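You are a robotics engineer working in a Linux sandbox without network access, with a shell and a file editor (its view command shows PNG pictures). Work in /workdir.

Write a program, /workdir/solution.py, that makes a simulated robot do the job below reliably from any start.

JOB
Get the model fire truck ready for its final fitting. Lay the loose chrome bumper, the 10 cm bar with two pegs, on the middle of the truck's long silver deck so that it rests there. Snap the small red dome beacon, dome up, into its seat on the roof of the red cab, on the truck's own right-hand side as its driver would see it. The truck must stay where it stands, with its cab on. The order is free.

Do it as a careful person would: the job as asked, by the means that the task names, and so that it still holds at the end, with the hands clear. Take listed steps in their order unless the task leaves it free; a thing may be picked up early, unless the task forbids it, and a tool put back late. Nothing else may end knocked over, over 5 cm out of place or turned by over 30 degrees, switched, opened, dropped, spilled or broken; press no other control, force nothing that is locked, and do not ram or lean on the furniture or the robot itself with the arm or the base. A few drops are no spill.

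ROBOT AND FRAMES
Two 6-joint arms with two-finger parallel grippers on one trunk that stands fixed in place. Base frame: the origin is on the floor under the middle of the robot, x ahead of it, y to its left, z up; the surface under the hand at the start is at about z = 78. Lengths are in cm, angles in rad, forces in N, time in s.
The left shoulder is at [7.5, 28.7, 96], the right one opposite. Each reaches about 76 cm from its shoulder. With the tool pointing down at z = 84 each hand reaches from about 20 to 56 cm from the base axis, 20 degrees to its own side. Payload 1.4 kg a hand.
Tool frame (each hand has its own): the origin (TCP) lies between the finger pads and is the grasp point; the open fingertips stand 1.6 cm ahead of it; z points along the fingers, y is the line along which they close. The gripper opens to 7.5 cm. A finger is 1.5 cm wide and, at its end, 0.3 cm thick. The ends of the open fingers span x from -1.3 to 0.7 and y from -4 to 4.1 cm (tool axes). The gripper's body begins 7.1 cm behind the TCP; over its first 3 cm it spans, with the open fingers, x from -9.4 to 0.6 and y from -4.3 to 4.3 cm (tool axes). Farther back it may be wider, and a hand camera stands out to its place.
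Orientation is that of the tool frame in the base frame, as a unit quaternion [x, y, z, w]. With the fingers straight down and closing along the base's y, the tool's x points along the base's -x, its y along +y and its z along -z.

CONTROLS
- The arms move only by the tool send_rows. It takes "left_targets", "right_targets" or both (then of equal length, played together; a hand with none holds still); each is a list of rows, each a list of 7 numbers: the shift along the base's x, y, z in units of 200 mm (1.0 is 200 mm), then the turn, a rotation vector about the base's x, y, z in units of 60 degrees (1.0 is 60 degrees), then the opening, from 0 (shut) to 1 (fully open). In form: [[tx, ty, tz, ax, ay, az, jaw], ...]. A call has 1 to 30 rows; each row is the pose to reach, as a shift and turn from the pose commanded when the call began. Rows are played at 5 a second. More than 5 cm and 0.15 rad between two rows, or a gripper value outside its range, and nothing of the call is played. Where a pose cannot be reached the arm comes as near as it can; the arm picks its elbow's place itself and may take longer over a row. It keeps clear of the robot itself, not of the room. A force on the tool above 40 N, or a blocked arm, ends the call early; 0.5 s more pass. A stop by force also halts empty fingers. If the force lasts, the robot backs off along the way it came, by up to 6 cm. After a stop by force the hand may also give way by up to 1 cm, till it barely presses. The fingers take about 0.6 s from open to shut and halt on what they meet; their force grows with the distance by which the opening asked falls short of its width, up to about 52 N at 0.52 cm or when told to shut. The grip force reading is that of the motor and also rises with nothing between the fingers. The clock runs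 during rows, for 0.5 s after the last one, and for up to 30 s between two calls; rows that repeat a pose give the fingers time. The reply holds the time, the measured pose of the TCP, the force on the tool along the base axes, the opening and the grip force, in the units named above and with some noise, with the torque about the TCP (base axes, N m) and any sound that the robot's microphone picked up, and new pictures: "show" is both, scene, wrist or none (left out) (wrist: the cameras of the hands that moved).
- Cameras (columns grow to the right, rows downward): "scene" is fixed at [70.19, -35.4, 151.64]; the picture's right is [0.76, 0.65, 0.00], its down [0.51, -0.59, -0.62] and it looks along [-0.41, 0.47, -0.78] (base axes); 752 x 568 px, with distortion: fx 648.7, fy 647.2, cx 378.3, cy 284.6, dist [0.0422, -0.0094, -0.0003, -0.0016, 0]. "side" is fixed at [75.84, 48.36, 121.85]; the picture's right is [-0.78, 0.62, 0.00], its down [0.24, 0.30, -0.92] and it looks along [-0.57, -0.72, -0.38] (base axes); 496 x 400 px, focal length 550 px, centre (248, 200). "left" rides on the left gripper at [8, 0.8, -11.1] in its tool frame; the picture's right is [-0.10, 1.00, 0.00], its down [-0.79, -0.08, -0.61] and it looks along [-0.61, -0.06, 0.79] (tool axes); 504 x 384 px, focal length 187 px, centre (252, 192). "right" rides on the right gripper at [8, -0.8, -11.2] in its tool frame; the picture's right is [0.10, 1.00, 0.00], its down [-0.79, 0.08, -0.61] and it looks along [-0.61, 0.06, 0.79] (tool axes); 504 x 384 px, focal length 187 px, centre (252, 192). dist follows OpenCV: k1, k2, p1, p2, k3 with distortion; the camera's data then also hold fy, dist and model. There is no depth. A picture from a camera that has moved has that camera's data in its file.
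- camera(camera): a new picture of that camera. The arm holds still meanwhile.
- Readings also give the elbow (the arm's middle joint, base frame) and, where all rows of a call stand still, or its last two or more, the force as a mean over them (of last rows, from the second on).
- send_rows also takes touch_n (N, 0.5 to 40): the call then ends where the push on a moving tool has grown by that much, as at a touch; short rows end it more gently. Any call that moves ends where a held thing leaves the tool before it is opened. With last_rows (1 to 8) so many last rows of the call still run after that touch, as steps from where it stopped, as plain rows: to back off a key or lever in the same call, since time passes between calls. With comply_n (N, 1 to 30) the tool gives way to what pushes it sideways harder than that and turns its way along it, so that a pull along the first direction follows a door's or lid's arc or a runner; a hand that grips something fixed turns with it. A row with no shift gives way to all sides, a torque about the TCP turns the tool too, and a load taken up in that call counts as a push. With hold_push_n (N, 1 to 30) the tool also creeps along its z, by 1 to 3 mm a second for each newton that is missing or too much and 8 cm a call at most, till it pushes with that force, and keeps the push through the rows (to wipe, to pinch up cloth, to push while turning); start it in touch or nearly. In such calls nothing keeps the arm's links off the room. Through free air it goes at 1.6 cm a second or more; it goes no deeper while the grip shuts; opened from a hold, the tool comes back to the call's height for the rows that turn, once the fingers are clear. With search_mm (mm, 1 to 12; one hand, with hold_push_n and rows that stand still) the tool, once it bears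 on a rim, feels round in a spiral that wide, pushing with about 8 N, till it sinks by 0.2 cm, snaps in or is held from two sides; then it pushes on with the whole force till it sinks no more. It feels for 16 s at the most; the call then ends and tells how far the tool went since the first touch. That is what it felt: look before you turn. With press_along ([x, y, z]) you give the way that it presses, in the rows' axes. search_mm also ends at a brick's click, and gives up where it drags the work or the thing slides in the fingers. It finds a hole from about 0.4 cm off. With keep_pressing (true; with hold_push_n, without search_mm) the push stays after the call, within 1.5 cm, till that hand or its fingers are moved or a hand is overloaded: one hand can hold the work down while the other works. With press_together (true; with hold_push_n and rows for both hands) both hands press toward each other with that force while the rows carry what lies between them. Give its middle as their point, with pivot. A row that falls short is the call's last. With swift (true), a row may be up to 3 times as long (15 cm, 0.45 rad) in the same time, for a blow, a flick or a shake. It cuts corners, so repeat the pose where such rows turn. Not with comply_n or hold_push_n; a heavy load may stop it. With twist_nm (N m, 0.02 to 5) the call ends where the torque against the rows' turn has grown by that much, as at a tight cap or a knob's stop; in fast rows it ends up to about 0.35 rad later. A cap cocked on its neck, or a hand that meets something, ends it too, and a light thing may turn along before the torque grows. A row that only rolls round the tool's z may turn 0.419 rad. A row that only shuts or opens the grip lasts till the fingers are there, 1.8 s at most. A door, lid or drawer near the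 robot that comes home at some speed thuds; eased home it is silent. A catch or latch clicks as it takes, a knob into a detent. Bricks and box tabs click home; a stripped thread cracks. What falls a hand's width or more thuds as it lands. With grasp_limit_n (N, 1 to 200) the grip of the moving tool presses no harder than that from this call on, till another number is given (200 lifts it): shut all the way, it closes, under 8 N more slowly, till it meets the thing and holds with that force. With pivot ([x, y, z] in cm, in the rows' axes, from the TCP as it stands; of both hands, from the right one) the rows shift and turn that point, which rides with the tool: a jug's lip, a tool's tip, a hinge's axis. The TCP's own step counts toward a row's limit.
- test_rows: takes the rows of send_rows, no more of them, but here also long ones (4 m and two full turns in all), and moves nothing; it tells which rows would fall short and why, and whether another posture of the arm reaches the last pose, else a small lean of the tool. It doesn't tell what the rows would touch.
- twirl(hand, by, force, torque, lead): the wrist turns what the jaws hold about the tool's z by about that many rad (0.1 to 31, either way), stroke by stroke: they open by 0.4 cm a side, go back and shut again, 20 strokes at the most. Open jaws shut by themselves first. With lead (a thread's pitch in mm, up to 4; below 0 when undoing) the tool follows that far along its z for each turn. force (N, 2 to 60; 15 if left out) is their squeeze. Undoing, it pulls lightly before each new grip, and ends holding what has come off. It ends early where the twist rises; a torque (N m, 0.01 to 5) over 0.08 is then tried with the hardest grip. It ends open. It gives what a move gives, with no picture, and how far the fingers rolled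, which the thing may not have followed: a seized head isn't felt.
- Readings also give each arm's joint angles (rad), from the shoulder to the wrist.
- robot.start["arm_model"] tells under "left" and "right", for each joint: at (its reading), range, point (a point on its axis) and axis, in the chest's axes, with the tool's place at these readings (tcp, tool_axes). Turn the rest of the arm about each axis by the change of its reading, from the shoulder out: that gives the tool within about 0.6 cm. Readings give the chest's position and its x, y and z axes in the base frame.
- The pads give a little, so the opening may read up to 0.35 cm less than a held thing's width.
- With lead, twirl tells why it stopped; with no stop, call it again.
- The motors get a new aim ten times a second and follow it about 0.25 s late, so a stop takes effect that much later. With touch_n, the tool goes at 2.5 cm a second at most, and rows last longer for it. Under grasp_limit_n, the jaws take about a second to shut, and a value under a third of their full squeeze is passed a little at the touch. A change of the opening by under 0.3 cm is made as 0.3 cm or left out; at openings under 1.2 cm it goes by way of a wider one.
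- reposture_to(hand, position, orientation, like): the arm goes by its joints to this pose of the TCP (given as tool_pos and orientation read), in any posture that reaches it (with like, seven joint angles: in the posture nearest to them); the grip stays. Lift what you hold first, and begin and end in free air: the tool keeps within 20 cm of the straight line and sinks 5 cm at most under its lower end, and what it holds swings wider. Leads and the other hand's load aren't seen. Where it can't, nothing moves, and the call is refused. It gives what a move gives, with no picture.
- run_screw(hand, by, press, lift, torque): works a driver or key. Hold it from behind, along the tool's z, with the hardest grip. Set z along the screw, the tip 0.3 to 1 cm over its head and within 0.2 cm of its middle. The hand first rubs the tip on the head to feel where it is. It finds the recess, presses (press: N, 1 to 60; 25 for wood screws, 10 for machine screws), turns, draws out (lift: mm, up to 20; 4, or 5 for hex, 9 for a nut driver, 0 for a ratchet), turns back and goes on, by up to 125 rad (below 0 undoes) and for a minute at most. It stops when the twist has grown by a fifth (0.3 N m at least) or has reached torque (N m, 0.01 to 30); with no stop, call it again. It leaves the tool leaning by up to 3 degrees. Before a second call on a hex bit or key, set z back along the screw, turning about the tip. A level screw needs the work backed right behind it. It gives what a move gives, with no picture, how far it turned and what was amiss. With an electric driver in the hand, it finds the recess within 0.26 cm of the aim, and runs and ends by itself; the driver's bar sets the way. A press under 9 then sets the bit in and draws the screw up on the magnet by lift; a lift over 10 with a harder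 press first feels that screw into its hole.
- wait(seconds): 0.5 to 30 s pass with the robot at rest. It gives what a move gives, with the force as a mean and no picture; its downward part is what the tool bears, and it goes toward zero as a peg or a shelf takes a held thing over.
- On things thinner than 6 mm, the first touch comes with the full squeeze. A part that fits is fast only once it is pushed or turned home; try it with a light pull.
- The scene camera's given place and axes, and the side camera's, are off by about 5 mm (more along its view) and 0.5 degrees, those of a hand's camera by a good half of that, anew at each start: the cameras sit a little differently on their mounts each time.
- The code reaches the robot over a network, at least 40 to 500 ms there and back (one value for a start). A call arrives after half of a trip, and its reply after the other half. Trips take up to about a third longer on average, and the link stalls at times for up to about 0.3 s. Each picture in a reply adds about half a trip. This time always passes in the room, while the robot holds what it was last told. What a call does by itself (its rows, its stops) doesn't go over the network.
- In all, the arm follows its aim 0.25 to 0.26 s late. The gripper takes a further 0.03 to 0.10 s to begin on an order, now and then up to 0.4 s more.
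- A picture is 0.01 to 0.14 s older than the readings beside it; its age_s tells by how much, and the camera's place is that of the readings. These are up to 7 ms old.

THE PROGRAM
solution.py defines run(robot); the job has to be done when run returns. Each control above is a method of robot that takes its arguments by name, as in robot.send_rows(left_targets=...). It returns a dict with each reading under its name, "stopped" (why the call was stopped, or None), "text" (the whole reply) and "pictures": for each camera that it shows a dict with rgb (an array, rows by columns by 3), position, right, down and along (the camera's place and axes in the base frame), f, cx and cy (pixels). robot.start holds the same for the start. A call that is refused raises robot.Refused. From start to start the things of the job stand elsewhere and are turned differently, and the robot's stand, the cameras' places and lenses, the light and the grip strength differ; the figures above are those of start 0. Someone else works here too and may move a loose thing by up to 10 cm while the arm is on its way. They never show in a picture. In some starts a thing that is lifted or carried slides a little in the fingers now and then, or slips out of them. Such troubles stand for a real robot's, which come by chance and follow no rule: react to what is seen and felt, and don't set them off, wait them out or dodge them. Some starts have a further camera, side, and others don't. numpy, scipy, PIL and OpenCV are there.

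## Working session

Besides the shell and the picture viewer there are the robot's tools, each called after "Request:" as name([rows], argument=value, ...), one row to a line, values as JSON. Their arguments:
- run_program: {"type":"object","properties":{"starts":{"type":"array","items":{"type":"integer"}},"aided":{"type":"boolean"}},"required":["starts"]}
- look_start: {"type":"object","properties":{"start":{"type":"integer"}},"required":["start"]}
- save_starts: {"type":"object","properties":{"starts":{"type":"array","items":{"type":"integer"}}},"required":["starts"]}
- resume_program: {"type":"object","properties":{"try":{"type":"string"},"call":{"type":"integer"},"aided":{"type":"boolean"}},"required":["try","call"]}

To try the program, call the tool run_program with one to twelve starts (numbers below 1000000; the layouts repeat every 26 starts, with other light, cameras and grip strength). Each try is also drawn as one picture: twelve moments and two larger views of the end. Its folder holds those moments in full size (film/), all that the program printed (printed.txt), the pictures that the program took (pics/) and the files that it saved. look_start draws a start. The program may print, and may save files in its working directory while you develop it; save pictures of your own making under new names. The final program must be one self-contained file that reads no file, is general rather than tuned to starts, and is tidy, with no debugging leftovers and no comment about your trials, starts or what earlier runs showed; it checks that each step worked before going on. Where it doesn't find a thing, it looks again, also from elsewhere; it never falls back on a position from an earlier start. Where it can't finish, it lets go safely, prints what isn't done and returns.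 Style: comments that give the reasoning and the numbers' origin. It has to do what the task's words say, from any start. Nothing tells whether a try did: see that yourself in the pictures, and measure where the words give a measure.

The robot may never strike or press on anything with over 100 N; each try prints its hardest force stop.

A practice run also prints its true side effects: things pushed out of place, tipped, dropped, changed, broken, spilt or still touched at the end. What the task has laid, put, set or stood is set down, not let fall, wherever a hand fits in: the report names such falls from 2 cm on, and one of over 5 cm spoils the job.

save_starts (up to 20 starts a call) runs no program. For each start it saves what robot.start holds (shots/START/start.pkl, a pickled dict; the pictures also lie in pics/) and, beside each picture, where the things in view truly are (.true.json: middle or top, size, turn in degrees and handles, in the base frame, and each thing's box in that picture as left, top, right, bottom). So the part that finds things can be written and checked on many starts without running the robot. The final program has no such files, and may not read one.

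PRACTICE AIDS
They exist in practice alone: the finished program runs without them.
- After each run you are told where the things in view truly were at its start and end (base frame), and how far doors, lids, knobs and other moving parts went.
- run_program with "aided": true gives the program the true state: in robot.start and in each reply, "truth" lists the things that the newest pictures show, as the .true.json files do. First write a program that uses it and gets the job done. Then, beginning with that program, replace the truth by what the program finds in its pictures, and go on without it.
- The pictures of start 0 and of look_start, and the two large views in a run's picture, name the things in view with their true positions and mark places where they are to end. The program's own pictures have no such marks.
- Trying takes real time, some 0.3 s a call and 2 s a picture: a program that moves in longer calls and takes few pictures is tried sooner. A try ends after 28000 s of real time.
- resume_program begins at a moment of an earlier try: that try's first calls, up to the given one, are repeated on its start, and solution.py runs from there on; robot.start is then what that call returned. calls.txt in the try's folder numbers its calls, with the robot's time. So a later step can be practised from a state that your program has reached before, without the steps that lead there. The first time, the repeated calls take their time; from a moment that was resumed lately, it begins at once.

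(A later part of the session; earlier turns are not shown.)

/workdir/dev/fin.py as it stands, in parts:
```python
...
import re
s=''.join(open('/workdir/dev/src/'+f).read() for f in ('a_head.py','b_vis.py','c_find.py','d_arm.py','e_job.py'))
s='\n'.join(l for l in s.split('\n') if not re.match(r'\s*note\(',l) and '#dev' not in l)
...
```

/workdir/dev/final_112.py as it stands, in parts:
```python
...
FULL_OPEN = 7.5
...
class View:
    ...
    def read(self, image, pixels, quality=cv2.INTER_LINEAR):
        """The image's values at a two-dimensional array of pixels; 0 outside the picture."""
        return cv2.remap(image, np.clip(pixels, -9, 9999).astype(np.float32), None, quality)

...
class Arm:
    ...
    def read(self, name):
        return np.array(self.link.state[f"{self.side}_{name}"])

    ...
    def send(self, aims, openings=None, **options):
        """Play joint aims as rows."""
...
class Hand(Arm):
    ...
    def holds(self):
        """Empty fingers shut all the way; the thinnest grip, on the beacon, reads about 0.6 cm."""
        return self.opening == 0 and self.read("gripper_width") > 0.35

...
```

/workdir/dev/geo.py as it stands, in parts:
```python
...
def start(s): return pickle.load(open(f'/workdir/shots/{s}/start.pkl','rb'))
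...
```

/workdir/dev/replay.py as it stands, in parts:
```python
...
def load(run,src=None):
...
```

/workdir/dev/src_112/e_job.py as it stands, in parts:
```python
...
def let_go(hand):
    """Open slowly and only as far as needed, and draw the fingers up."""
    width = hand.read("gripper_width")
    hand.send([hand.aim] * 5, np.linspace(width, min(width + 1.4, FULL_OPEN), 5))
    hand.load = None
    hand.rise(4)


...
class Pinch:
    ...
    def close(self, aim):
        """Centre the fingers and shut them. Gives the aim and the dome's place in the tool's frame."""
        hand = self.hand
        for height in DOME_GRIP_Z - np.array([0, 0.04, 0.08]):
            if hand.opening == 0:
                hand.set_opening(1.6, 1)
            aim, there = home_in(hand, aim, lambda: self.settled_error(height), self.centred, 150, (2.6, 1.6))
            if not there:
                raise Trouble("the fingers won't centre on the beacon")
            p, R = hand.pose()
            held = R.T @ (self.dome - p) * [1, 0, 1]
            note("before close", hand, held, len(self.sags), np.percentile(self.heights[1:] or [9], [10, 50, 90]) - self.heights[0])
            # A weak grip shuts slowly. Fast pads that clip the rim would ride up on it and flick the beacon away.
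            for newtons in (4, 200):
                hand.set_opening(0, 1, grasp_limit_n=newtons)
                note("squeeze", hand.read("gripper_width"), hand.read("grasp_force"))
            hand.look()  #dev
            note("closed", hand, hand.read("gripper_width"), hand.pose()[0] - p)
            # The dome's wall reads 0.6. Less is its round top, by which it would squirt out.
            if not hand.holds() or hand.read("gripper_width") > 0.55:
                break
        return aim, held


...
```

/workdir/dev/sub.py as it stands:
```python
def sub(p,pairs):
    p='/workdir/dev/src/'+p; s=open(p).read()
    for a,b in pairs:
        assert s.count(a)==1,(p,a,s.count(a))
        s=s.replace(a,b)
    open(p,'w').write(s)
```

View /workdir/runs/113_start1047/film.png

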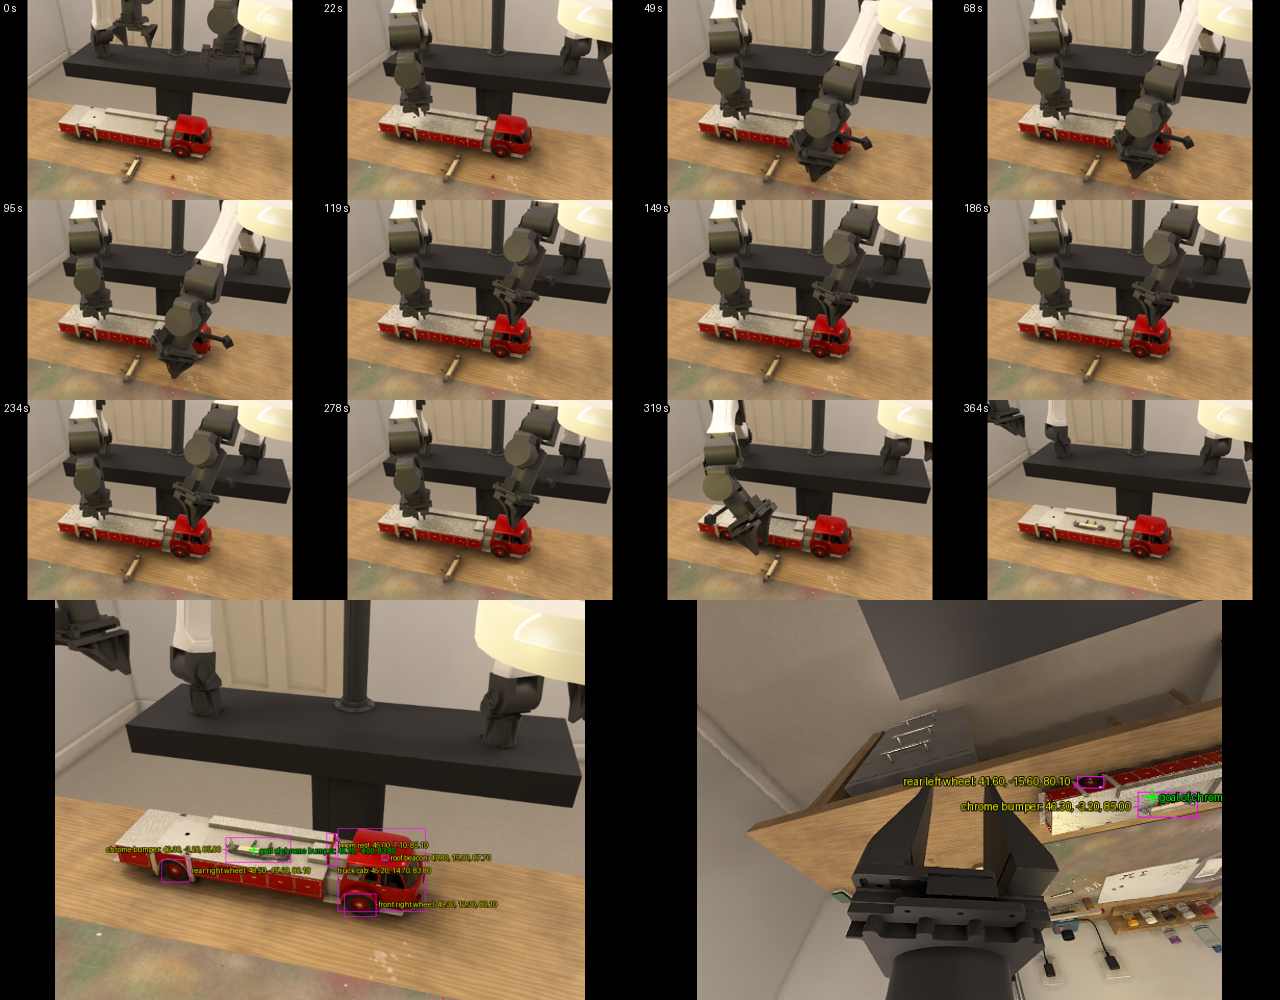

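Request:
run_program(starts=[1055,1056,1057,1058,1059,1060,1061,1062,1063,1064,1065,1066], aided=false)

```text
start 1055: the program ran to its end; ended at 1466 s after 1187 calls; force stops 0; side effects: none; picture: runs/114_start1055/film.png
truly, at the start (base frame, cm): chrome bumper middle [52.4, -13.3, 79.3], turned 148.0 degrees; truck deck top [40.2, -13.8, 83.8], turned -90.0 degrees; truck cab middle [40.0, 4.8, 83.8], turned -90.0 degrees; model fire truck middle [39.9, -12.9, 82.1], turned -90.0 degrees; front left wheel middle [35.8, 2.5, 80.1], turned to -0.0 degrees (shut 0.0, open 360.0); rear left wheel middle [36.5, -25.4, 80.1], turned to -0.0 degrees (shut 0.0, open 360.0); boom rest middle [40.0, -2.7, 85.1], turned -90.0 degrees; front right wheel middle [44.2, 2.5, 80.1], turned to -0.0 degrees (shut 0.0, open 360.0); rear right wheel middle [43.4, -25.4, 80.1], turned to -0.0 degrees (shut 0.0, open 360.0); roof beacon middle [52.0, 2.0, 78.6], turned -90.0 degrees
truly, at the end (base frame, cm): chrome bumper middle [40.5, -13.9, 85.0], turned 180.0 degrees; truck deck top [40.2, -14.0, 83.8], turned -90.0 degrees; truck cab middle [39.8, 4.6, 83.8], turned -88.0 degrees; rear left wheel middle [36.6, -25.6, 80.1], turned to 5.7 degrees (shut 0.0, open 360.0); rear right wheel middle [43.5, -25.6, 80.1], turned to 5.6 degrees (shut 0.0, open 360.0); model fire truck middle [40.0, -13.1, 82.1], turned -90.0 degrees; roof beacon middle [42.4, 5.1, 87.7], turned -75.0 degrees; boom rest middle [40.0, -2.9, 85.1], turned -90.0 degrees; front left wheel middle [35.8, 2.3, 80.1], turned to 5.7 degrees (shut 0.0, open 360.0)
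truly, parts that move: front left wheel turns from 0 (shut) to 360 (open) degrees: -0 at the start, -0 to 8.8 on the way, 5.7 at the end; rear left wheel turns from 0 (shut) to 360 (open) degrees: -0 at the start, -0 to 8.8 on the way, 5.7 at the end; front right wheel turns from 0 (shut) to 360 (open) degrees: -0 at the start, -0 to 8.6 on the way, 5.5 at the end; rear right wheel turns from 0 (shut) to 360 (open) degrees: -0 at the start, -0 to 8.8 on the way, 5.6 at the end; clothes peg leg turns from 0 (shut) to 14 (open) degrees: -0 at the start, -0 to -0 on the way, -0 at the end; magnifier head turns from -15 (shut) to 60 (open) degrees: -0 at the start, -0 to -0 on the way, -0 at the end

start 1056: the program ran to its end; ended at 944 s after 782 calls; force stops 0; side effects: beacon on the floor; picture: runs/114_start1056/film.png
truly, at the start (base frame, cm): chrome bumper middle [57.0, -20.8, 79.4], turned -149.0 degrees; truck deck top [45.2, -8.8, 83.8], turned -90.0 degrees; truck cab middle [45.0, 9.8, 83.8], turned -90.0 degrees; front left wheel middle [40.8, 7.5, 80.1], turned to -0.0 degrees (shut 0.0, open 360.0); boom rest middle [45.0, 2.3, 85.1], turned -90.0 degrees; model fire truck middle [44.9, -7.9, 82.1], turned -90.0 degrees; roof beacon middle [57.0, 7.0, 78.6], turned -90.0 degrees; rear left wheel middle [41.5, -20.4, 80.1], turned to -0.0 degrees (shut 0.0, open 360.0); wax tin middle [65.5, -48.0, 78.7], turned -90.0 degrees
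truly, at the end (base frame, cm): chrome bumper middle [45.2, -8.9, 85.0], turned 180.0 degrees; truck deck top [45.2, -9.0, 83.8], turned -90.0 degrees; truck cab middle [44.9, 9.7, 83.8], turned -89.0 degrees; rear left wheel middle [41.6, -20.6, 80.1], turned to 5.6 degrees (shut 0.0, open 360.0); front left wheel middle [40.8, 7.3, 80.1], turned to 5.6 degrees (shut 0.0, open 360.0); model fire truck middle [44.9, -8.1, 82.1], turned -90.0 degrees
truly, parts that move: front left wheel turns from 0 (shut) to 360 (open) degrees: -0 at the start, -0 to 6 on the way, 5.6 at the end; rear left wheel turns from 0 (shut) to 360 (open) degrees: -0 at the start, -0 to 5.6 on the way, 5.6 at the end; front right wheel turns from 0 (shut) to 360 (open) degrees: 5.5 at the start, 5.5 to 5.5 on the way, 5.5 at the end; magnifier head turns from -15 (shut) to 60 (open) degrees: -0 at the start, -0 to -0 on the way, -0 at the end; rear right wheel turns from 0 (shut) to 360 (open) degrees: 5.6 at the start, 5.6 to 5.6 on the way, 5.6 at the end
Setback: the left arm was stopped: stopped in row 4 (left hand): the held thing left the tool; the commanded pose is now the measured one
Setback: the beacon is not to be seen
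Setback: the beacon is not to be seen
Setback: the beacon is not to be seen
Setback: the beacon is not to be seen
Setback: the beacon is not to be seen
Not done: the beacon is not in its seat

start 1057: the program ran to its end; ended at 1366 s after 744 calls; force stops 0; side effects: bumper is still touched; picture: runs/114_start1057/film.png
truly, at the start (base frame, cm): chrome bumper middle [62.8, -12.3, 79.2], turned 173.0 degrees; truck deck top [50.2, -3.8, 83.8], turned -90.0 degrees; truck cab middle [50.0, 14.8, 83.8], turned -90.0 degrees; front left wheel middle [45.8, 12.5, 80.1], turned to -0.0 degrees (shut 0.0, open 360.0); boom rest middle [50.0, 7.4, 85.1], turned -90.0 degrees; model fire truck middle [49.9, -2.9, 82.1], turned -90.0 degrees; front right wheel middle [54.2, 12.5, 80.1], turned to -0.0 degrees (shut 0.0, open 360.0); rear left wheel middle [46.5, -15.4, 80.1], turned to -0.0 degrees (shut 0.0, open 360.0); roof beacon middle [62.0, 12.0, 78.6], turned -90.0 degrees; rear right wheel middle [53.4, -15.4, 80.1], turned to -0.0 degrees (shut 0.0, open 360.0)
truly, at the end (base frame, cm): chrome bumper middle [24.1, -40.0, 98.9], turned 156.0 degrees; truck deck top [50.3, -3.6, 83.8], turned -90.0 degrees; truck cab middle [50.0, 15.0, 83.8], turned -90.0 degrees; rear left wheel middle [46.7, -15.2, 80.1], turned to -5.5 degrees (shut 0.0, open 360.0); rear right wheel middle [53.6, -15.2, 80.1], turned to -5.6 degrees (shut 0.0, open 360.0); boom rest middle [50.0, 7.6, 85.1], turned -90.0 degrees
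truly, parts that move: front left wheel turns from 0 (shut) to 360 (open) degrees: -0 at the start, -5.8 to -0 on the way, -5.5 at the end; front right wheel turns from 0 (shut) to 360 (open) degrees: -0 at the start, -5.8 to -0 on the way, -5.6 at the end; rear left wheel turns from 0 (shut) to 360 (open) degrees: -0 at the start, -5.5 to -0 on the way, -5.5 at the end; rear right wheel turns from 0 (shut) to 360 (open) degrees: -0 at the start, -5.8 to -0 on the way, -5.6 at the end; magnifier head turns from -15 (shut) to 60 (open) degrees: -0 at the start, -0 to -0 on the way, -0 at the end; boom turns from 0 (shut) to 45 (open) degrees: 0 at the start, 0 to 0 on the way, 0 at the end
Setback: the fingers won't centre on the beacon
Setback: the left arm was stopped: stopped in row 1 (left hand): the held thing left the tool; the commanded pose is now the measured one
Setback: the beacon is not where it was
Setback: the beacon is not where it was
Setback: the beacon is not where it was
Setback: the beacon is not where it was
Not done: the beacon is not in its seat
Setback: the bumper is not in the fingers
Setback: the bumper is not in the fingers
Setback: the bumper is out of reach
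Setback: the bumper is out of reach
Setback: the bumper is out of reach
Setback: the bumper is out of reach
Not done: the bumper is not in the deck's middle

start 1058: the program ran to its end; ended at 326 s after 266 calls; force stops 0; side effects: none; picture: runs/114_start1058/film.png
truly, at the start (base frame, cm): chrome bumper middle [52.4, -20.5, 79.4], turned 152.0 degrees; truck deck top [40.2, -8.8, 83.8], turned -90.0 degrees; truck cab middle [40.0, 9.8, 83.8], turned -90.0 degrees; front left wheel middle [35.8, 7.5, 80.1], turned to -0.0 degrees (shut 0.0, open 360.0); boom rest middle [40.0, 2.3, 85.1], turned -90.0 degrees; front right wheel middle [44.2, 7.5, 80.1], turned to -0.0 degrees (shut 0.0, open 360.0); model fire truck middle [39.9, -7.9, 82.1], turned -90.0 degrees; roof beacon middle [52.0, 7.0, 78.6], turned -90.0 degrees; rear left wheel middle [36.5, -20.4, 80.1], turned to -0.0 degrees (shut 0.0, open 360.0); rear right wheel middle [43.4, -20.4, 80.1], turned to -0.0 degrees (shut 0.0, open 360.0); wax tin middle [60.5, -48.0, 78.7], turned -90.0 degrees; dusting brush middle [55.7, -68.4, 78.5], turned -89.0 degrees; cement brush middle [59.5, -66.1, 78.3], turned -92.0 degrees
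truly, at the end (base frame, cm): chrome bumper middle [40.7, -8.6, 85.0], turned -180.0 degrees; truck deck top [40.2, -9.4, 83.8], turned -90.0 degrees; truck cab middle [39.8, 9.3, 83.8], turned -88.0 degrees; rear left wheel middle [36.5, -21.0, 80.1], turned to 17.0 degrees (shut 0.0, open 360.0); rear right wheel middle [43.4, -21.0, 80.1], turned to 16.9 degrees (shut 0.0, open 360.0); roof beacon middle [42.4, 9.7, 87.7], turned -74.0 degrees; front left wheel middle [35.8, 6.9, 80.1], turned to 16.9 degrees (shut 0.0, open 360.0); model fire truck middle [39.9, -8.6, 82.1], turned -90.0 degrees; wax tin middle [60.5, -48.0, 78.7], turned -90.0 degrees; front right wheel middle [44.2, 6.9, 80.1], turned to 16.9 degrees (shut 0.0, open 360.0); boom rest middle [40.0, 1.7, 85.1], turned -90.0 degrees
truly, parts that move: front left wheel turns from 0 (shut) to 360 (open) degrees: -0 at the start, -0 to 16.9 on the way, 16.9 at the end; front right wheel turns from 0 (shut) to 360 (open) degrees: -0 at the start, -0 to 16.9 on the way, 16.9 at the end; rear left wheel turns from 0 (shut) to 360 (open) degrees: -0 at the start, -0 to 17 on the way, 17 at the end; rear right wheel turns from 0 (shut) to 360 (open) degrees: -0 at the start, -0 to 16.9 on the way, 16.9 at the end; clothes peg leg turns from 0 (shut) to 14 (open) degrees: -0 at the start, -0 to -0 on the way, -0 at the end; boom extension slides from 0 (shut) to 150 (open) mm: 0 at the start, 0 to 0 on the way, 0 at the end

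start 1059: the program ran to its end; ended at 168 s after 102 calls; force stops 0; side effects: none; picture: runs/114_start1059/film.png
truly, at the start (base frame, cm): chrome bumper middle [51.6, -29.4, 79.2], turned -173.0 degrees; truck deck top [40.2, -13.8, 83.8], turned -90.0 degrees; truck cab middle [40.0, 4.8, 83.8], turned -90.0 degrees; boom rest middle [40.0, -2.7, 85.1], turned -90.0 degrees; front left wheel middle [35.8, 2.5, 80.1], turned to -0.0 degrees (shut 0.0, open 360.0); model fire truck middle [39.9, -12.9, 82.1], turned -90.0 degrees; front right wheel middle [44.2, 2.5, 80.1], turned to -0.0 degrees (shut 0.0, open 360.0); rear left wheel middle [36.5, -25.4, 80.1], turned to -0.0 degrees (shut 0.0, open 360.0); roof beacon middle [52.0, 2.0, 78.6], turned -90.0 degrees; rear right wheel middle [43.4, -25.4, 80.1], turned to -0.0 degrees (shut 0.0, open 360.0); wax tin middle [60.5, -53.0, 78.7], turned -90.0 degrees
truly, at the end (base frame, cm): chrome bumper middle [40.3, -14.1, 85.0], turned -180.0 degrees; truck deck top [40.2, -14.0, 83.8], turned -90.0 degrees; truck cab middle [39.8, 4.6, 83.8], turned -89.0 degrees; rear left wheel middle [36.5, -25.6, 80.1], turned to 5.5 degrees (shut 0.0, open 360.0); rear right wheel middle [43.4, -25.6, 80.1], turned to 5.6 degrees (shut 0.0, open 360.0); model fire truck middle [39.9, -13.1, 82.1], turned -90.0 degrees; roof beacon middle [42.4, 5.0, 87.7], turned -75.0 degrees; boom rest middle [40.0, -2.9, 85.1], turned -90.0 degrees; front left wheel middle [35.8, 2.3, 80.1], turned to 5.6 degrees (shut 0.0, open 360.0)
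truly, parts that move: front left wheel turns from 0 (shut) to 360 (open) degrees: -0 at the start, -0 to 5.7 on the way, 5.6 at the end; front right wheel turns from 0 (shut) to 360 (open) degrees: -0 at the start, -0 to 5.7 on the way, 5.6 at the end; rear left wheel turns from 0 (shut) to 360 (open) degrees: -0 at the start, -0 to 5.5 on the way, 5.5 at the end; rear right wheel turns from 0 (shut) to 360 (open) degrees: -0 at the start, -0 to 5.7 on the way, 5.6 at the end; clothes peg leg turns from 0 (shut) to 14 (open) degrees: -0 at the start, -0 to -0 on the way, -0 at the end; boom turns from 0 (shut) to 45 (open) degrees: 0 at the start, 0 to 0 on the way, 0 at the end

start 1060: the program ran to its end; ended at 276 s after 159 calls; force stops 0; side effects: none; picture: runs/114_start1060/film.png
truly, at the start (base frame, cm): chrome bumper middle [56.6, -19.3, 79.4], turned 124.0 degrees; truck deck top [45.2, -3.8, 83.8], turned -90.0 degrees; truck cab middle [45.0, 14.8, 83.8], turned -90.0 degrees; front left wheel middle [40.8, 12.5, 80.1], turned to -0.0 degrees (shut 0.0, open 360.0); boom rest middle [45.0, 7.3, 85.1], turned -90.0 degrees; model fire truck middle [44.9, -2.9, 82.1], turned -90.0 degrees; front right wheel middle [49.2, 12.5, 80.1], turned to -0.0 degrees (shut 0.0, open 360.0); roof beacon middle [57.0, 12.0, 78.6], turned -90.0 degrees; rear left wheel middle [41.5, -15.4, 80.1], turned to -0.0 degrees (shut 0.0, open 360.0); rear right wheel middle [48.4, -15.4, 80.1], turned to -0.0 degrees (shut 0.0, open 360.0); wax tin middle [65.5, -43.0, 78.7], turned -90.0 degrees; dusting brush middle [60.7, -63.4, 78.5], turned -89.0 degrees
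truly, at the end (base frame, cm): chrome bumper middle [45.2, -3.8, 85.0], turned -179.0 degrees; truck deck top [45.2, -3.6, 83.8], turned -90.0 degrees; truck cab middle [45.1, 15.0, 83.8], turned -91.0 degrees; rear left wheel middle [41.6, -15.2, 80.1], turned to -5.6 degrees (shut 0.0, open 360.0); roof beacon middle [47.7, 15.3, 87.7], turned -66.0 degrees; front left wheel middle [40.8, 12.7, 80.1], turned to -5.5 degrees (shut 0.0, open 360.0); rear right wheel middle [48.5, -15.2, 80.1], turned to -5.6 degrees (shut 0.0, open 360.0); boom rest middle [45.0, 7.5, 85.1], turned -90.0 degrees; front right wheel middle [49.2, 12.7, 80.1], turned to -5.6 degrees (shut 0.0, open 360.0)
truly, parts that move: front left wheel turns from 0 (shut) to 360 (open) degrees: -0 at the start, -5.6 to 0.7 on the way, -5.5 at the end; front right wheel turns from 0 (shut) to 360 (open) degrees: -0 at the start, -5.7 to 0.7 on the way, -5.6 at the end; rear left wheel turns from 0 (shut) to 360 (open) degrees: -0 at the start, -5.6 to 0.7 on the way, -5.6 at the end; rear right wheel turns from 0 (shut) to 360 (open) degrees: -0 at the start, -5.7 to 0.7 on the way, -5.6 at the end; boom turns from 0 (shut) to 45 (open) degrees: 0 at the start, 0 to 0 on the way, 0 at the end

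start 1061: the program ran to its end; ended at 224 s after 131 calls; force stops 0; side effects: none; picture: runs/114_start1061/film.png
truly, at the start (base frame, cm): chrome bumper middle [58.5, -15.2, 79.3], turned 5.0 degrees; truck deck top [45.2, -3.8, 83.8], turned -90.0 degrees; truck cab middle [45.0, 14.8, 83.8], turned -90.0 degrees; front left wheel middle [40.8, 12.5, 80.1], turned to -0.0 degrees (shut 0.0, open 360.0); boom rest middle [45.0, 7.4, 85.1], turned -90.0 degrees; front right wheel middle [49.2, 12.5, 80.1], turned to -0.0 degrees (shut 0.0, open 360.0); model fire truck middle [44.9, -2.9, 82.1], turned -90.0 degrees; roof beacon middle [57.0, 12.0, 78.6], turned -90.0 degrees; rear left wheel middle [41.5, -15.4, 80.1], turned to -0.0 degrees (shut 0.0, open 360.0); rear right wheel middle [48.4, -15.4, 80.1], turned to -0.0 degrees (shut 0.0, open 360.0); wax tin middle [65.5, -43.0, 78.7], turned -90.0 degrees
truly, at the end (base frame, cm): chrome bumper middle [45.4, -3.8, 85.0], turned 179.0 degrees; truck deck top [45.2, -4.0, 83.8], turned -90.0 degrees; truck cab middle [44.9, 14.6, 83.8], turned -89.0 degrees; rear left wheel middle [41.6, -15.6, 80.1], turned to 5.6 degrees (shut 0.0, open 360.0); roof beacon middle [47.5, 15.0, 87.7], turned -64.0 degrees; front left wheel middle [40.8, 12.3, 80.1], turned to 5.6 degrees (shut 0.0, open 360.0); rear right wheel middle [48.5, -15.6, 80.1], turned to 5.5 degrees (shut 0.0, open 360.0); boom rest middle [45.0, 7.1, 85.1], turned -90.0 degrees; front right wheel middle [49.2, 12.3, 80.1], turned to 5.6 degrees (shut 0.0, open 360.0)
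truly, parts that move: front left wheel turns from 0 (shut) to 360 (open) degrees: -0 at the start, -5.5 to 5.7 on the way, 5.6 at the end; front right wheel turns from 0 (shut) to 360 (open) degrees: -0 at the start, -5.6 to 5.6 on the way, 5.6 at the end; rear left wheel turns from 0 (shut) to 360 (open) degrees: -0 at the start, -0.2 to 5.6 on the way, 5.6 at the end; rear right wheel turns from 0 (shut) to 360 (open) degrees: -0 at the start, -5.7 to 5.6 on the way, 5.5 at the end

start 1062: the program ran to its end; ended at 193 s after 117 calls; force stops 0; side effects: none; picture: runs/114_start1062/film.png
truly, at the start (base frame, cm): chrome bumper middle [56.7, -16.0, 79.4], turned -63.0 degrees; truck deck top [45.2, -8.8, 83.8], turned -90.0 degrees; truck cab middle [45.0, 9.8, 83.8], turned -90.0 degrees; front left wheel middle [40.8, 7.5, 80.1], turned to -0.0 degrees (shut 0.0, open 360.0); boom rest middle [45.0, 2.3, 85.1], turned -90.0 degrees; front right wheel middle [49.2, 7.5, 80.1], turned to -0.0 degrees (shut 0.0, open 360.0); model fire truck middle [44.9, -7.9, 82.1], turned -90.0 degrees; roof beacon middle [57.0, 7.0, 78.6], turned -90.0 degrees; rear left wheel middle [41.5, -20.4, 80.1], turned to -0.0 degrees (shut 0.0, open 360.0); rear right wheel middle [48.4, -20.4, 80.1], turned to -0.0 degrees (shut 0.0, open 360.0)
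truly, at the end (base frame, cm): chrome bumper middle [45.8, -9.2, 85.0], turned 2.0 degrees; truck deck top [45.2, -9.0, 83.8], turned -90.0 degrees; truck cab middle [45.0, 9.5, 83.8], turned -89.0 degrees; rear left wheel middle [41.6, -20.6, 80.1], turned to 5.6 degrees (shut 0.0, open 360.0); rear right wheel middle [48.5, -20.6, 80.1], turned to 5.6 degrees (shut 0.0, open 360.0); roof beacon middle [47.6, 10.0, 87.7], turned -66.0 degrees; front left wheel middle [40.8, 7.3, 80.1], turned to 5.6 degrees (shut 0.0, open 360.0); model fire truck middle [44.9, -8.1, 82.1], turned -90.0 degrees
truly, parts that move: front left wheel turns from 0 (shut) to 360 (open) degrees: -0 at the start, -0 to 5.6 on the way, 5.6 at the end; front right wheel turns from 0 (shut) to 360 (open) degrees: -0 at the start, -0 to 5.6 on the way, 5.6 at the end; rear left wheel turns from 0 (shut) to 360 (open) degrees: -0 at the start, -0 to 5.6 on the way, 5.6 at the end; rear right wheel turns from 0 (shut) to 360 (open) degrees: -0 at the start, -0 to 5.6 on the way, 5.6 at the end; magnifier head turns from -15 (shut) to 60 (open) degrees: -0 at the start, -0 to -0 on the way, -0 at the end

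start 1063: the program ran to its end; ended at 256 s after 143 calls; force stops 0; side effects: none; picture: runs/114_start1063/film.png
truly, at the start (base frame, cm): chrome bumper middle [57.4, -19.8, 79.2], turned 20.0 degrees; truck deck top [45.2, -3.8, 83.8], turned -90.0 degrees; truck cab middle [45.0, 14.8, 83.8], turned -90.0 degrees; front left wheel middle [40.8, 12.5, 80.1], turned to -0.0 degrees (shut 0.0, open 360.0); boom rest middle [45.0, 7.4, 85.1], turned -90.0 degrees; front right wheel middle [49.2, 12.5, 80.1], turned to -0.0 degrees (shut 0.0, open 360.0); model fire truck middle [44.9, -2.9, 82.1], turned -90.0 degrees; roof beacon middle [57.0, 12.0, 78.6], turned -90.0 degrees; rear left wheel middle [41.5, -15.4, 80.1], turned to -0.0 degrees (shut 0.0, open 360.0); rear right wheel middle [48.4, -15.4, 80.1], turned to -0.0 degrees (shut 0.0, open 360.0); wax tin middle [65.5, -43.0, 78.7], turned -90.0 degrees; dusting brush middle [60.7, -63.4, 78.5], turned -89.0 degrees
truly, at the end (base frame, cm): chrome bumper middle [44.9, -3.6, 85.0], turned 178.0 degrees; truck deck top [45.2, -4.0, 83.8], turned -90.0 degrees; truck cab middle [44.9, 14.7, 83.8], turned -89.0 degrees; rear left wheel middle [41.6, -15.6, 80.1], turned to 5.6 degrees (shut 0.0, open 360.0); roof beacon middle [47.5, 15.1, 87.7], turned -70.0 degrees; front left wheel middle [40.8, 12.3, 80.1], turned to 5.6 degrees (shut 0.0, open 360.0); rear right wheel middle [48.5, -15.6, 80.1], turned to 5.6 degrees (shut 0.0, open 360.0); boom rest middle [45.0, 7.2, 85.1], turned -90.0 degrees; front right wheel middle [49.2, 12.3, 80.1], turned to 5.6 degrees (shut 0.0, open 360.0)
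truly, parts that move: front left wheel turns from 0 (shut) to 360 (open) degrees: -0 at the start, -0 to 5.6 on the way, 5.6 at the end; front right wheel turns from 0 (shut) to 360 (open) degrees: -0 at the start, -0 to 5.6 on the way, 5.6 at the end; rear left wheel turns from 0 (shut) to 360 (open) degrees: -0 at the start, -0 to 5.6 on the way, 5.6 at the end; rear right wheel turns from 0 (shut) to 360 (open) degrees: -0 at the start, -0 to 5.6 on the way, 5.6 at the end; magnifier head turns from -15 (shut) to 60 (open) degrees: -0 at the start, -0 to -0 on the way, -0 at the end

start 1064: the program ran to its end; ended at 326 s after 221 calls; force stops 0; side effects: none; picture: runs/114_start1064/film.png
truly, at the start (base frame, cm): chrome bumper middle [53.1, -16.5, 79.3], turned -5.0 degrees; truck deck top [40.2, -3.8, 83.8], turned -90.0 degrees; truck cab middle [40.0, 14.8, 83.8], turned -90.0 degrees; boom rest middle [40.0, 7.4, 85.1], turned -90.0 degrees; front left wheel middle [35.8, 12.5, 80.1], turned to -0.0 degrees (shut 0.0, open 360.0); front right wheel middle [44.2, 12.5, 80.1], turned to -0.0 degrees (shut 0.0, open 360.0); model fire truck middle [39.9, -2.9, 82.1], turned -90.0 degrees; roof beacon middle [52.0, 12.0, 78.6], turned -90.0 degrees; rear left wheel middle [36.5, -15.4, 80.1], turned to -0.0 degrees (shut 0.0, open 360.0); rear right wheel middle [43.4, -15.4, 80.1], turned to -0.0 degrees (shut 0.0, open 360.0); wax tin middle [60.5, -43.0, 78.7], turned -90.0 degrees; dusting brush middle [55.7, -63.4, 78.5], turned -89.0 degrees; cement brush middle [59.5, -61.1, 78.3], turned -92.0 degrees; wide paint brush middle [63.0, -61.2, 78.4], turned -86.0 degrees
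truly, at the end (base frame, cm): chrome bumper middle [40.5, -3.8, 85.0], turned 1.0 degrees; truck deck top [40.2, -4.0, 83.8], turned -90.0 degrees; truck cab middle [39.8, 14.7, 83.8], turned -88.0 degrees; rear left wheel middle [36.6, -15.6, 80.1], turned to 5.6 degrees (shut 0.0, open 360.0); roof beacon middle [42.4, 15.1, 87.7], turned -70.0 degrees; rear right wheel middle [43.5, -15.6, 80.1], turned to 5.5 degrees (shut 0.0, open 360.0); boom rest middle [40.0, 7.1, 85.1], turned -90.0 degrees; front right wheel middle [44.2, 12.3, 80.1], turned to 5.5 degrees (shut 0.0, open 360.0)
truly, parts that move: front left wheel turns from 0 (shut) to 360 (open) degrees: -0 at the start, -0 to 5.6 on the way, 5.6 at the end; front right wheel turns from 0 (shut) to 360 (open) degrees: -0 at the start, -0 to 5.6 on the way, 5.5 at the end; rear left wheel turns from 0 (shut) to 360 (open) degrees: -0 at the start, -0 to 5.6 on the way, 5.6 at the end; rear right wheel turns from 0 (shut) to 360 (open) degrees: -0 at the start, -0 to 5.6 on the way, 5.5 at the end; boom turns from 0 (shut) to 45 (open) degrees: 0 at the start, 0 to 0 on the way, 0 at the end
Setback: the bumper has been moved

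start 1065: the program ran to its end; ended at 175 s after 109 calls; force stops 0; side effects: none; picture: runs/114_start1065/film.png
truly, at the start (base frame, cm): chrome bumper middle [51.7, -18.1, 79.4], turned -110.0 degrees; truck deck top [40.2, -13.8, 83.8], turned -90.0 degrees; truck cab middle [40.0, 4.8, 83.8], turned -90.0 degrees; front left wheel middle [35.8, 2.5, 80.1], turned to -0.0 degrees (shut 0.0, open 360.0); boom rest middle [40.0, -2.7, 85.1], turned -90.0 degrees; front right wheel middle [44.2, 2.5, 80.1], turned to -0.0 degrees (shut 0.0, open 360.0); model fire truck middle [39.9, -12.9, 82.1], turned -90.0 degrees; roof beacon middle [52.0, 2.0, 78.6], turned -90.0 degrees; rear left wheel middle [36.5, -25.4, 80.1], turned to -0.0 degrees (shut 0.0, open 360.0); rear right wheel middle [43.4, -25.4, 80.1], turned to -0.0 degrees (shut 0.0, open 360.0); wax tin middle [60.5, -53.0, 78.7], turned -90.0 degrees
truly, at the end (base frame, cm): chrome bumper middle [40.2, -14.1, 85.0], turned -179.0 degrees; truck deck top [40.2, -14.0, 83.8], turned -90.0 degrees; truck cab middle [39.9, 4.6, 83.8], turned -89.0 degrees; rear left wheel middle [36.5, -25.6, 80.1], turned to 5.6 degrees (shut 0.0, open 360.0); rear right wheel middle [43.4, -25.6, 80.1], turned to 5.6 degrees (shut 0.0, open 360.0); model fire truck middle [39.9, -13.1, 82.1], turned -90.0 degrees; roof beacon middle [42.4, 5.1, 87.7], turned -71.0 degrees; boom rest middle [40.0, -2.9, 85.1], turned -90.0 degrees; front left wheel middle [35.8, 2.3, 80.1], turned to 5.6 degrees (shut 0.0, open 360.0); wax tin middle [60.5, -53.0, 78.7], turned -90.0 degrees
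truly, parts that move: front left wheel turns from 0 (shut) to 360 (open) degrees: -0 at the start, -0 to 5.6 on the way, 5.6 at the end; front right wheel turns from 0 (shut) to 360 (open) degrees: -0 at the start, -0 to 5.6 on the way, 5.6 at the end; rear left wheel turns from 0 (shut) to 360 (open) degrees: -0 at the start, -0 to 5.6 on the way, 5.6 at the end; rear right wheel turns from 0 (shut) to 360 (open) degrees: -0 at the start, -0 to 5.6 on the way, 5.6 at the end; clothes peg leg turns from 0 (shut) to 14 (open) degrees: -0 at the start, -0 to -0 on the way, -0 at the end; magnifier head turns from -15 (shut) to 60 (open) degrees: -0 at the start, -0 to -0 on the way, -0 at the end

start 1066: the program ran to its end; ended at 258 s after 169 calls; force stops 0; side effects: none; picture: runs/114_start1066/film.png
truly, at the start (base frame, cm): chrome bumper middle [51.4, -10.1, 79.4], turned 105.0 degrees; truck deck top [40.2, -13.8, 83.8], turned -90.0 degrees; truck cab middle [40.0, 4.8, 83.8], turned -90.0 degrees; front left wheel middle [35.8, 2.5, 80.1], turned to -0.0 degrees (shut 0.0, open 360.0); boom rest middle [40.0, -2.7, 85.1], turned -90.0 degrees; model fire truck middle [39.9, -12.9, 82.1], turned -90.0 degrees; rear left wheel middle [36.5, -25.4, 80.1], turned to -0.0 degrees (shut 0.0, open 360.0); front right wheel middle [44.2, 2.5, 80.1], turned to -0.0 degrees (shut 0.0, open 360.0); roof beacon middle [52.0, 2.0, 78.6], turned -90.0 degrees
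truly, at the end (base frame, cm): chrome bumper middle [40.3, -13.9, 85.0], turned 179.0 degrees; truck deck top [40.2, -14.0, 83.8], turned -90.0 degrees; truck cab middle [39.8, 4.6, 83.8], turned -89.0 degrees; rear left wheel middle [36.6, -25.6, 80.1], turned to 5.4 degrees (shut 0.0, open 360.0); model fire truck middle [39.9, -13.1, 82.1], turned -90.0 degrees; roof beacon middle [42.4, 5.1, 87.7], turned -72.0 degrees; boom rest middle [40.0, -2.9, 85.1], turned -90.0 degrees; front left wheel middle [35.8, 2.3, 80.1], turned to 5.7 degrees (shut 0.0, open 360.0); wax tin middle [60.5, -53.0, 78.7], turned -90.0 degrees
truly, parts that move: front left wheel turns from 0 (shut) to 360 (open) degrees: -0 at the start, -0 to 7.6 on the way, 5.7 at the end; rear left wheel turns from 0 (shut) to 360 (open) degrees: -0 at the start, -0 to 7 on the way, 5.4 at the end; front right wheel turns from 0 (shut) to 360 (open) degrees: -0 at the start, -0 to 7.4 on the way, 5.6 at the end; clothes peg leg turns from 0 (shut) to 14 (open) degrees: -0 at the start, -0 to -0 on the way, -0 at the end
```

```bash
cd /workdir/runs; for s in 1055 1056 1057; do ls 114_start$s; ls 114_start$s/pics | grep png | sort -n | tail -45 | sed 's/.png//' | tr '\n' ' '; echo; done; python3 - <<'E'
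import cv2,numpy as np,glob,json
rows=[]
for r in ('114_start1055','114_start1056','111_start1038','114_start1057'):
    fs=sorted(glob.glob(f'/workdir/runs/{r}/pics/*_left.png'),key=lambda f:int(f.split('/')[-1].split('_')[0]))
    z=[json.load(open(f[:-3]+'json'))['position'][2] for f in fs]
    low=[i for i in range(len(fs)) if z[i]<z[np.argmin(z)]+1.2]
    i0=low[-1]
    rest=[i for i in range(i0+2,len(fs))]
    pick=[i0,i0+1]+[rest[int(k*(len(rest)-1))] for k in (0.02,0.15,0.4,0.7,0.93)] if len(rest)>20 else [i0-3,i0-2,i0-1,i0]+rest[:3]
    print(r,len(fs),i0,[fs[i].split('/')[-1] for i in pick])
    ims=[cv2.putText(cv2.resize(cv2.imread(fs[i])[150:195,232:280],(192,180),interpolation=cv2.INTER_CUBIC),fs[i].split('/')[-1][:4],(3,15),0,.5,(255,255,0)) for i in pick]
    while len(ims)<7: ims.append(ims[0]*0)
    rows.append(np.hstack(ims))
cv2.imwrite('/workdir/dev/m.png',np.vstack(rows))
E
```

```text
calls.txt
film
film.png
pics
printed.txt
solution.py
1108_left 1111_left 1114_left 1117_left 1120_left 1123_left 1126_left 1129_left 1132_left 1135_left 1138_left 1141_left 1144_left 1147_left 1150_left 1154_left 1157_left 1160_left 1163_left 1166_left 1169_left 1172_left 1175_left 1178_left 1181_left 1184_left 1187_left 1190_left 1193_left 1196_left 1199_left 1202_left 1205_left 1208_left 1211_left 1215_left 1226_scene 1227_scene 1228_side 1230_right 1232_right 1234_right 1237_right 1241_right 1251_scene 
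calls.txt
film
film.png
pics
printed.txt
solution.py
709_left 712_left 716_left 719_left 722_left 725_left 728_left 731_left 734_left 737_left 741_left 744_left 747_left 755_side 757_left 761_right 763_scene 765_left 768_right 770_scene 771_side 773_right 775_scene 776_side 778_left 780_scene 781_side 783_left 786_right 788_side 790_left 793_right 796_scene 798_left 801_right 803_scene 804_side 806_right 809_right 811_right 813_right 816_right 820_right 833_left 836_right 
calls.txt
film
film.png
pics
printed.txt
solution.py
698_scene 699_side 701_right 706_left 708_left 713_side 715_right 721_left 723_left 729_left 732_right 734_scene 735_side 737_right 739_right 741_right 744_right 752_right 754_scene 755_side 757_right 759_right 761_right 763_right 765_right 767_right 770_right 776_scene 777_scene 778_side 779_side 781_left 784_right 786_scene 787_scene 788_side 790_left 793_right 795_scene 796_scene 797_side 799_right 801_scene 802_scene 803_side 
114_start1055 374 31 ['095_left.png', '099_left.png', '166_left.png', '318_left.png', '589_left.png', '900_left.png', '1141_left.png']
114_start1056 213 26 ['081_left.png', '085_left.png', '141_left.png', '230_left.png', '392_left.png', '584_left.png', '728_left.png']
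111_start1038 193 17 ['057_left.png', '062_left.png', '073_left.png', '192_left.png', '334_left.png', '498_left.png', '619_left.png']
114_start1057 294 281 ['643_left.png', '645_left.png', '647_left.png', '652_left.png', '674_left.png', '676_left.png', '691_left.png']
```

View /workdir/dev/m.png

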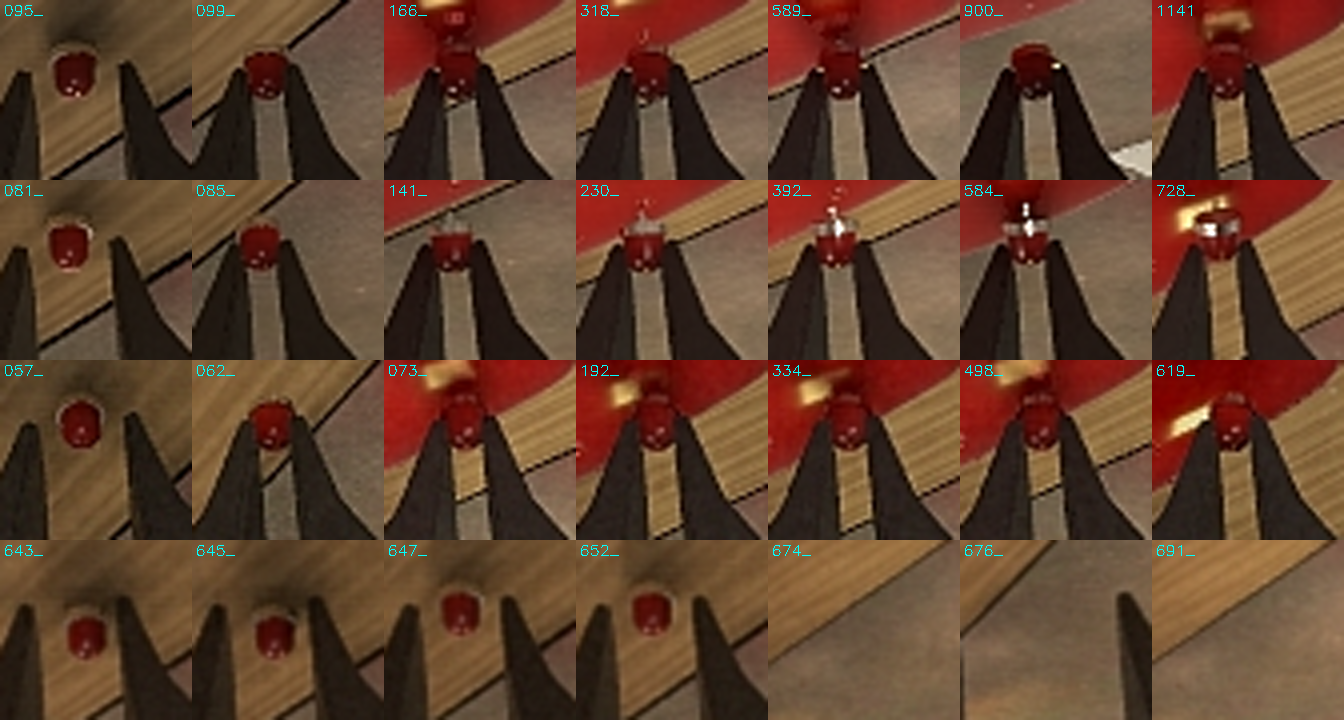

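```bash
cd /workdir/runs; grep -hE "grasp|limit|squeez|N " 075_*/notes.txt 075_*/printed.txt 2>/dev/null | head -12 | cut -c1-160; sed -n 62,76p 114_start1056/calls.txt | tr '\n' ';'; cd 114_start1057/pics; python3 -c "
import cv2,numpy as np
fs='744_right 752_right 765_right 767_right 770_right 784_right'.split()
ims=[cv2.putText(cv2.resize(cv2.imread(f+'.png')[60:290,100:404],(400,300),interpolation=cv2.INTER_CUBIC),f,(3,15),0,.5,(255,255,0)) for f in fs]
cv2.imwrite('/workdir/dev/m.png',np.vstack([np.hstack(ims[i:i+3]) for i in range(0,6,3)]))"
cat > /workdir/solution.py <<'E'
def run(robot):
    def go(jaw, **k):
        r = robot.send_rows(left_targets=[[0,0,0,0,0,0,jaw]], **k)
        print(jaw, k, r["left_gripper_width"], r["left_grasp_force"])
    print(robot.start["left_gripper_width"], robot.start["left_grasp_force"])
    go(0, grasp_limit_n=200)
    go(0, grasp_limit_n=45)
    go(0, grasp_limit_n=200)
    go(0.02)
    go(0)
    go(0, grasp_limit_n=10)
    go(0, grasp_limit_n=200)
E
```

```text
62 96.7 s send_rows;63 97.6 s send_rows;64 98.9 s send_rows;65 99.0 s camera;66 100.4 s send_rows;67 101.2 s send_rows;68 102.7 s send_rows;69 102.8 s camera;70 105.6 s send_rows;71 105.7 s camera;72 108.0 s send_rows;73 108.0 s camera;74 110.5 s send_rows;75 111.7 s send_rows;76 111.7 s camera;
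```

View /workdir/dev/m.png

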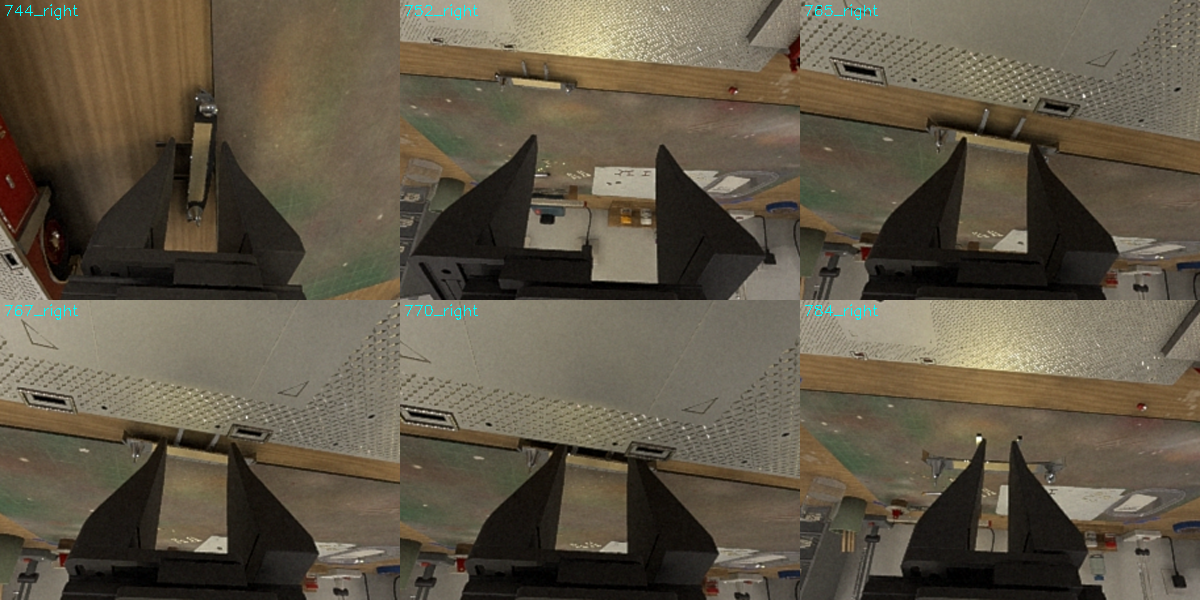

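Request:
resume_program(try="114_start1056", call=66, aided=true)

```text
start 1056: the program ran to its end; ended at 106 s after 7 calls; force stops 0; side effects: truck is still touched; beacon is still touched; picture: runs/115_start1056/film.png
truly, at the start (base frame, cm): chrome bumper middle [57.0, -20.8, 79.4], turned -149.0 degrees; truck deck top [45.2, -8.8, 83.8], turned -90.0 degrees; truck cab middle [45.0, 9.8, 83.8], turned -90.0 degrees; front left wheel middle [40.8, 7.5, 80.1], turned to -0.0 degrees (shut 0.0, open 360.0); boom rest middle [45.0, 2.3, 85.1], turned -90.0 degrees; model fire truck middle [44.9, -7.9, 82.1], turned -90.0 degrees; roof beacon middle [57.0, 7.0, 78.6], turned -90.0 degrees; rear left wheel middle [41.5, -20.4, 80.1], turned to -0.0 degrees (shut 0.0, open 360.0); wax tin middle [65.5, -48.0, 78.7], turned -90.0 degrees
truly, at the end (base frame, cm): chrome bumper middle [57.0, -20.8, 79.4], turned -149.0 degrees; truck deck top [45.2, -9.0, 83.8], turned -90.0 degrees; truck cab middle [45.0, 9.6, 83.8], turned -90.0 degrees; rear left wheel middle [41.5, -20.6, 80.1], turned to 5.5 degrees (shut 0.0, open 360.0); model fire truck middle [44.9, -8.1, 82.1], turned -90.0 degrees; boom rest middle [45.0, 2.1, 85.1], turned -90.0 degrees; front left wheel middle [40.8, 7.3, 80.1], turned to 5.5 degrees (shut 0.0, open 360.0); mirror head middle [85.2, 13.0, 78.5], turned -90.0 degrees; ladder bracket middle [86.0, 2.6, 78.5], turned 129.0 degrees; ladder bracket middle [86.3, -1.1, 78.5], turned -98.0 degrees; ladder bracket middle [86.4, -3.4, 78.5], turned 63.0 degrees; mirror head middle [87.4, 15.8, 78.5], turned -90.0 degrees; model fire axe middle [88.1, -11.2, 78.4], turned -90.0 degrees; putty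 stick middle [82.6, -18.6, 78.4], turned -90.0 degrees; paper towel middle [93.3, 4.6, 78.3], its own corners [[82.6, 17.6, 78.3], [83.6, -9.1, 78.7], [104.0, -9.0, 78.3], [103.1, 18.5, 78.3]], 100% lying open; wax tin middle [65.5, -48.0, 78.7], turned -90.0 degrees
truly, parts that move: front left wheel turns from 0 (shut) to 360 (open) degrees: -0 at the start, -0 to 5.5 on the way, 5.5 at the end; rear left wheel turns from 0 (shut) to 360 (open) degrees: -0 at the start, -0 to 5.5 on the way, 5.5 at the end
0.64 22.6
0 {'grasp_limit_n': 200} 0.64 22.9
0 {'grasp_limit_n': 45} 0.61 53.9
0 {'grasp_limit_n': 200} 0.61 53.9
0.02 {} 0.61 54.3
0 {} 0.61 53.5
0 {'grasp_limit_n': 10} 0.61 53.6
0 {'grasp_limit_n': 200} 0.61 53.8
```

```bash
cd /workdir/dev; python3 - <<'E'
from sub import sub
sub('e_job.py',[("""            for newtons in (4, 200):
""","""            # Then it is squeezed hard, or the taps would turn it in the fingers; 200 only lifts the limit.
            for newtons in (4, 45, 200):
"""),
("""    \"\"\"Open slowly and only as far as needed, and draw the fingers up.\"\"\"
    width = hand.read("gripper_width")
    hand.send([hand.aim] * 5, np.linspace(width, min(width + 1.4, FULL_OPEN), 5))
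""","""    \"\"\"Open slowly and only as far as needed, and draw the fingers up. Fingers that have shut on
    nothing may stand in the 2 cm between the bumper's pegs, where opening wider would wedge them.\"\"\"
    width, wider = hand.read("gripper_width"), 1.4 if hand.holds() else 0.5
    hand.send([hand.aim] * 5, np.linspace(width, min(width + wider, FULL_OPEN), 5))
""")])
E
cp -r src src_116; python3 fin.py; cd ..; python3 -m py_compile solution.py && echo ok; awk 'length>120' solution.py | wc -l; grep -nE "note\(|_truth|#dev|truth|open\(|pickle" solution.py; cp solution.py dev/final_116.py; diff dev/final_112.py solution.py
```

```text
ok
0
958,960c958,961
<     """Open slowly and only as far as needed, and draw the fingers up."""
<     width = hand.read("gripper_width")
<     hand.send([hand.aim] * 5, np.linspace(width, min(width + 1.4, FULL_OPEN), 5))
---
>     """Open slowly and only as far as needed, and draw the fingers up. Fingers that have shut on
>     nothing may stand in the 2 cm between the bumper's pegs, where opening wider would wedge them."""
>     width, wider = hand.read("gripper_width"), 1.4 if hand.holds() else 0.5
>     hand.send([hand.aim] * 5, np.linspace(width, min(width + wider, FULL_OPEN), 5))
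1043c1044,1045
<             for newtons in (4, 200):
---
>             # Then it is squeezed hard, or the taps would turn it in the fingers; 200 only lifts the limit.
>             for newtons in (4, 45, 200):
```

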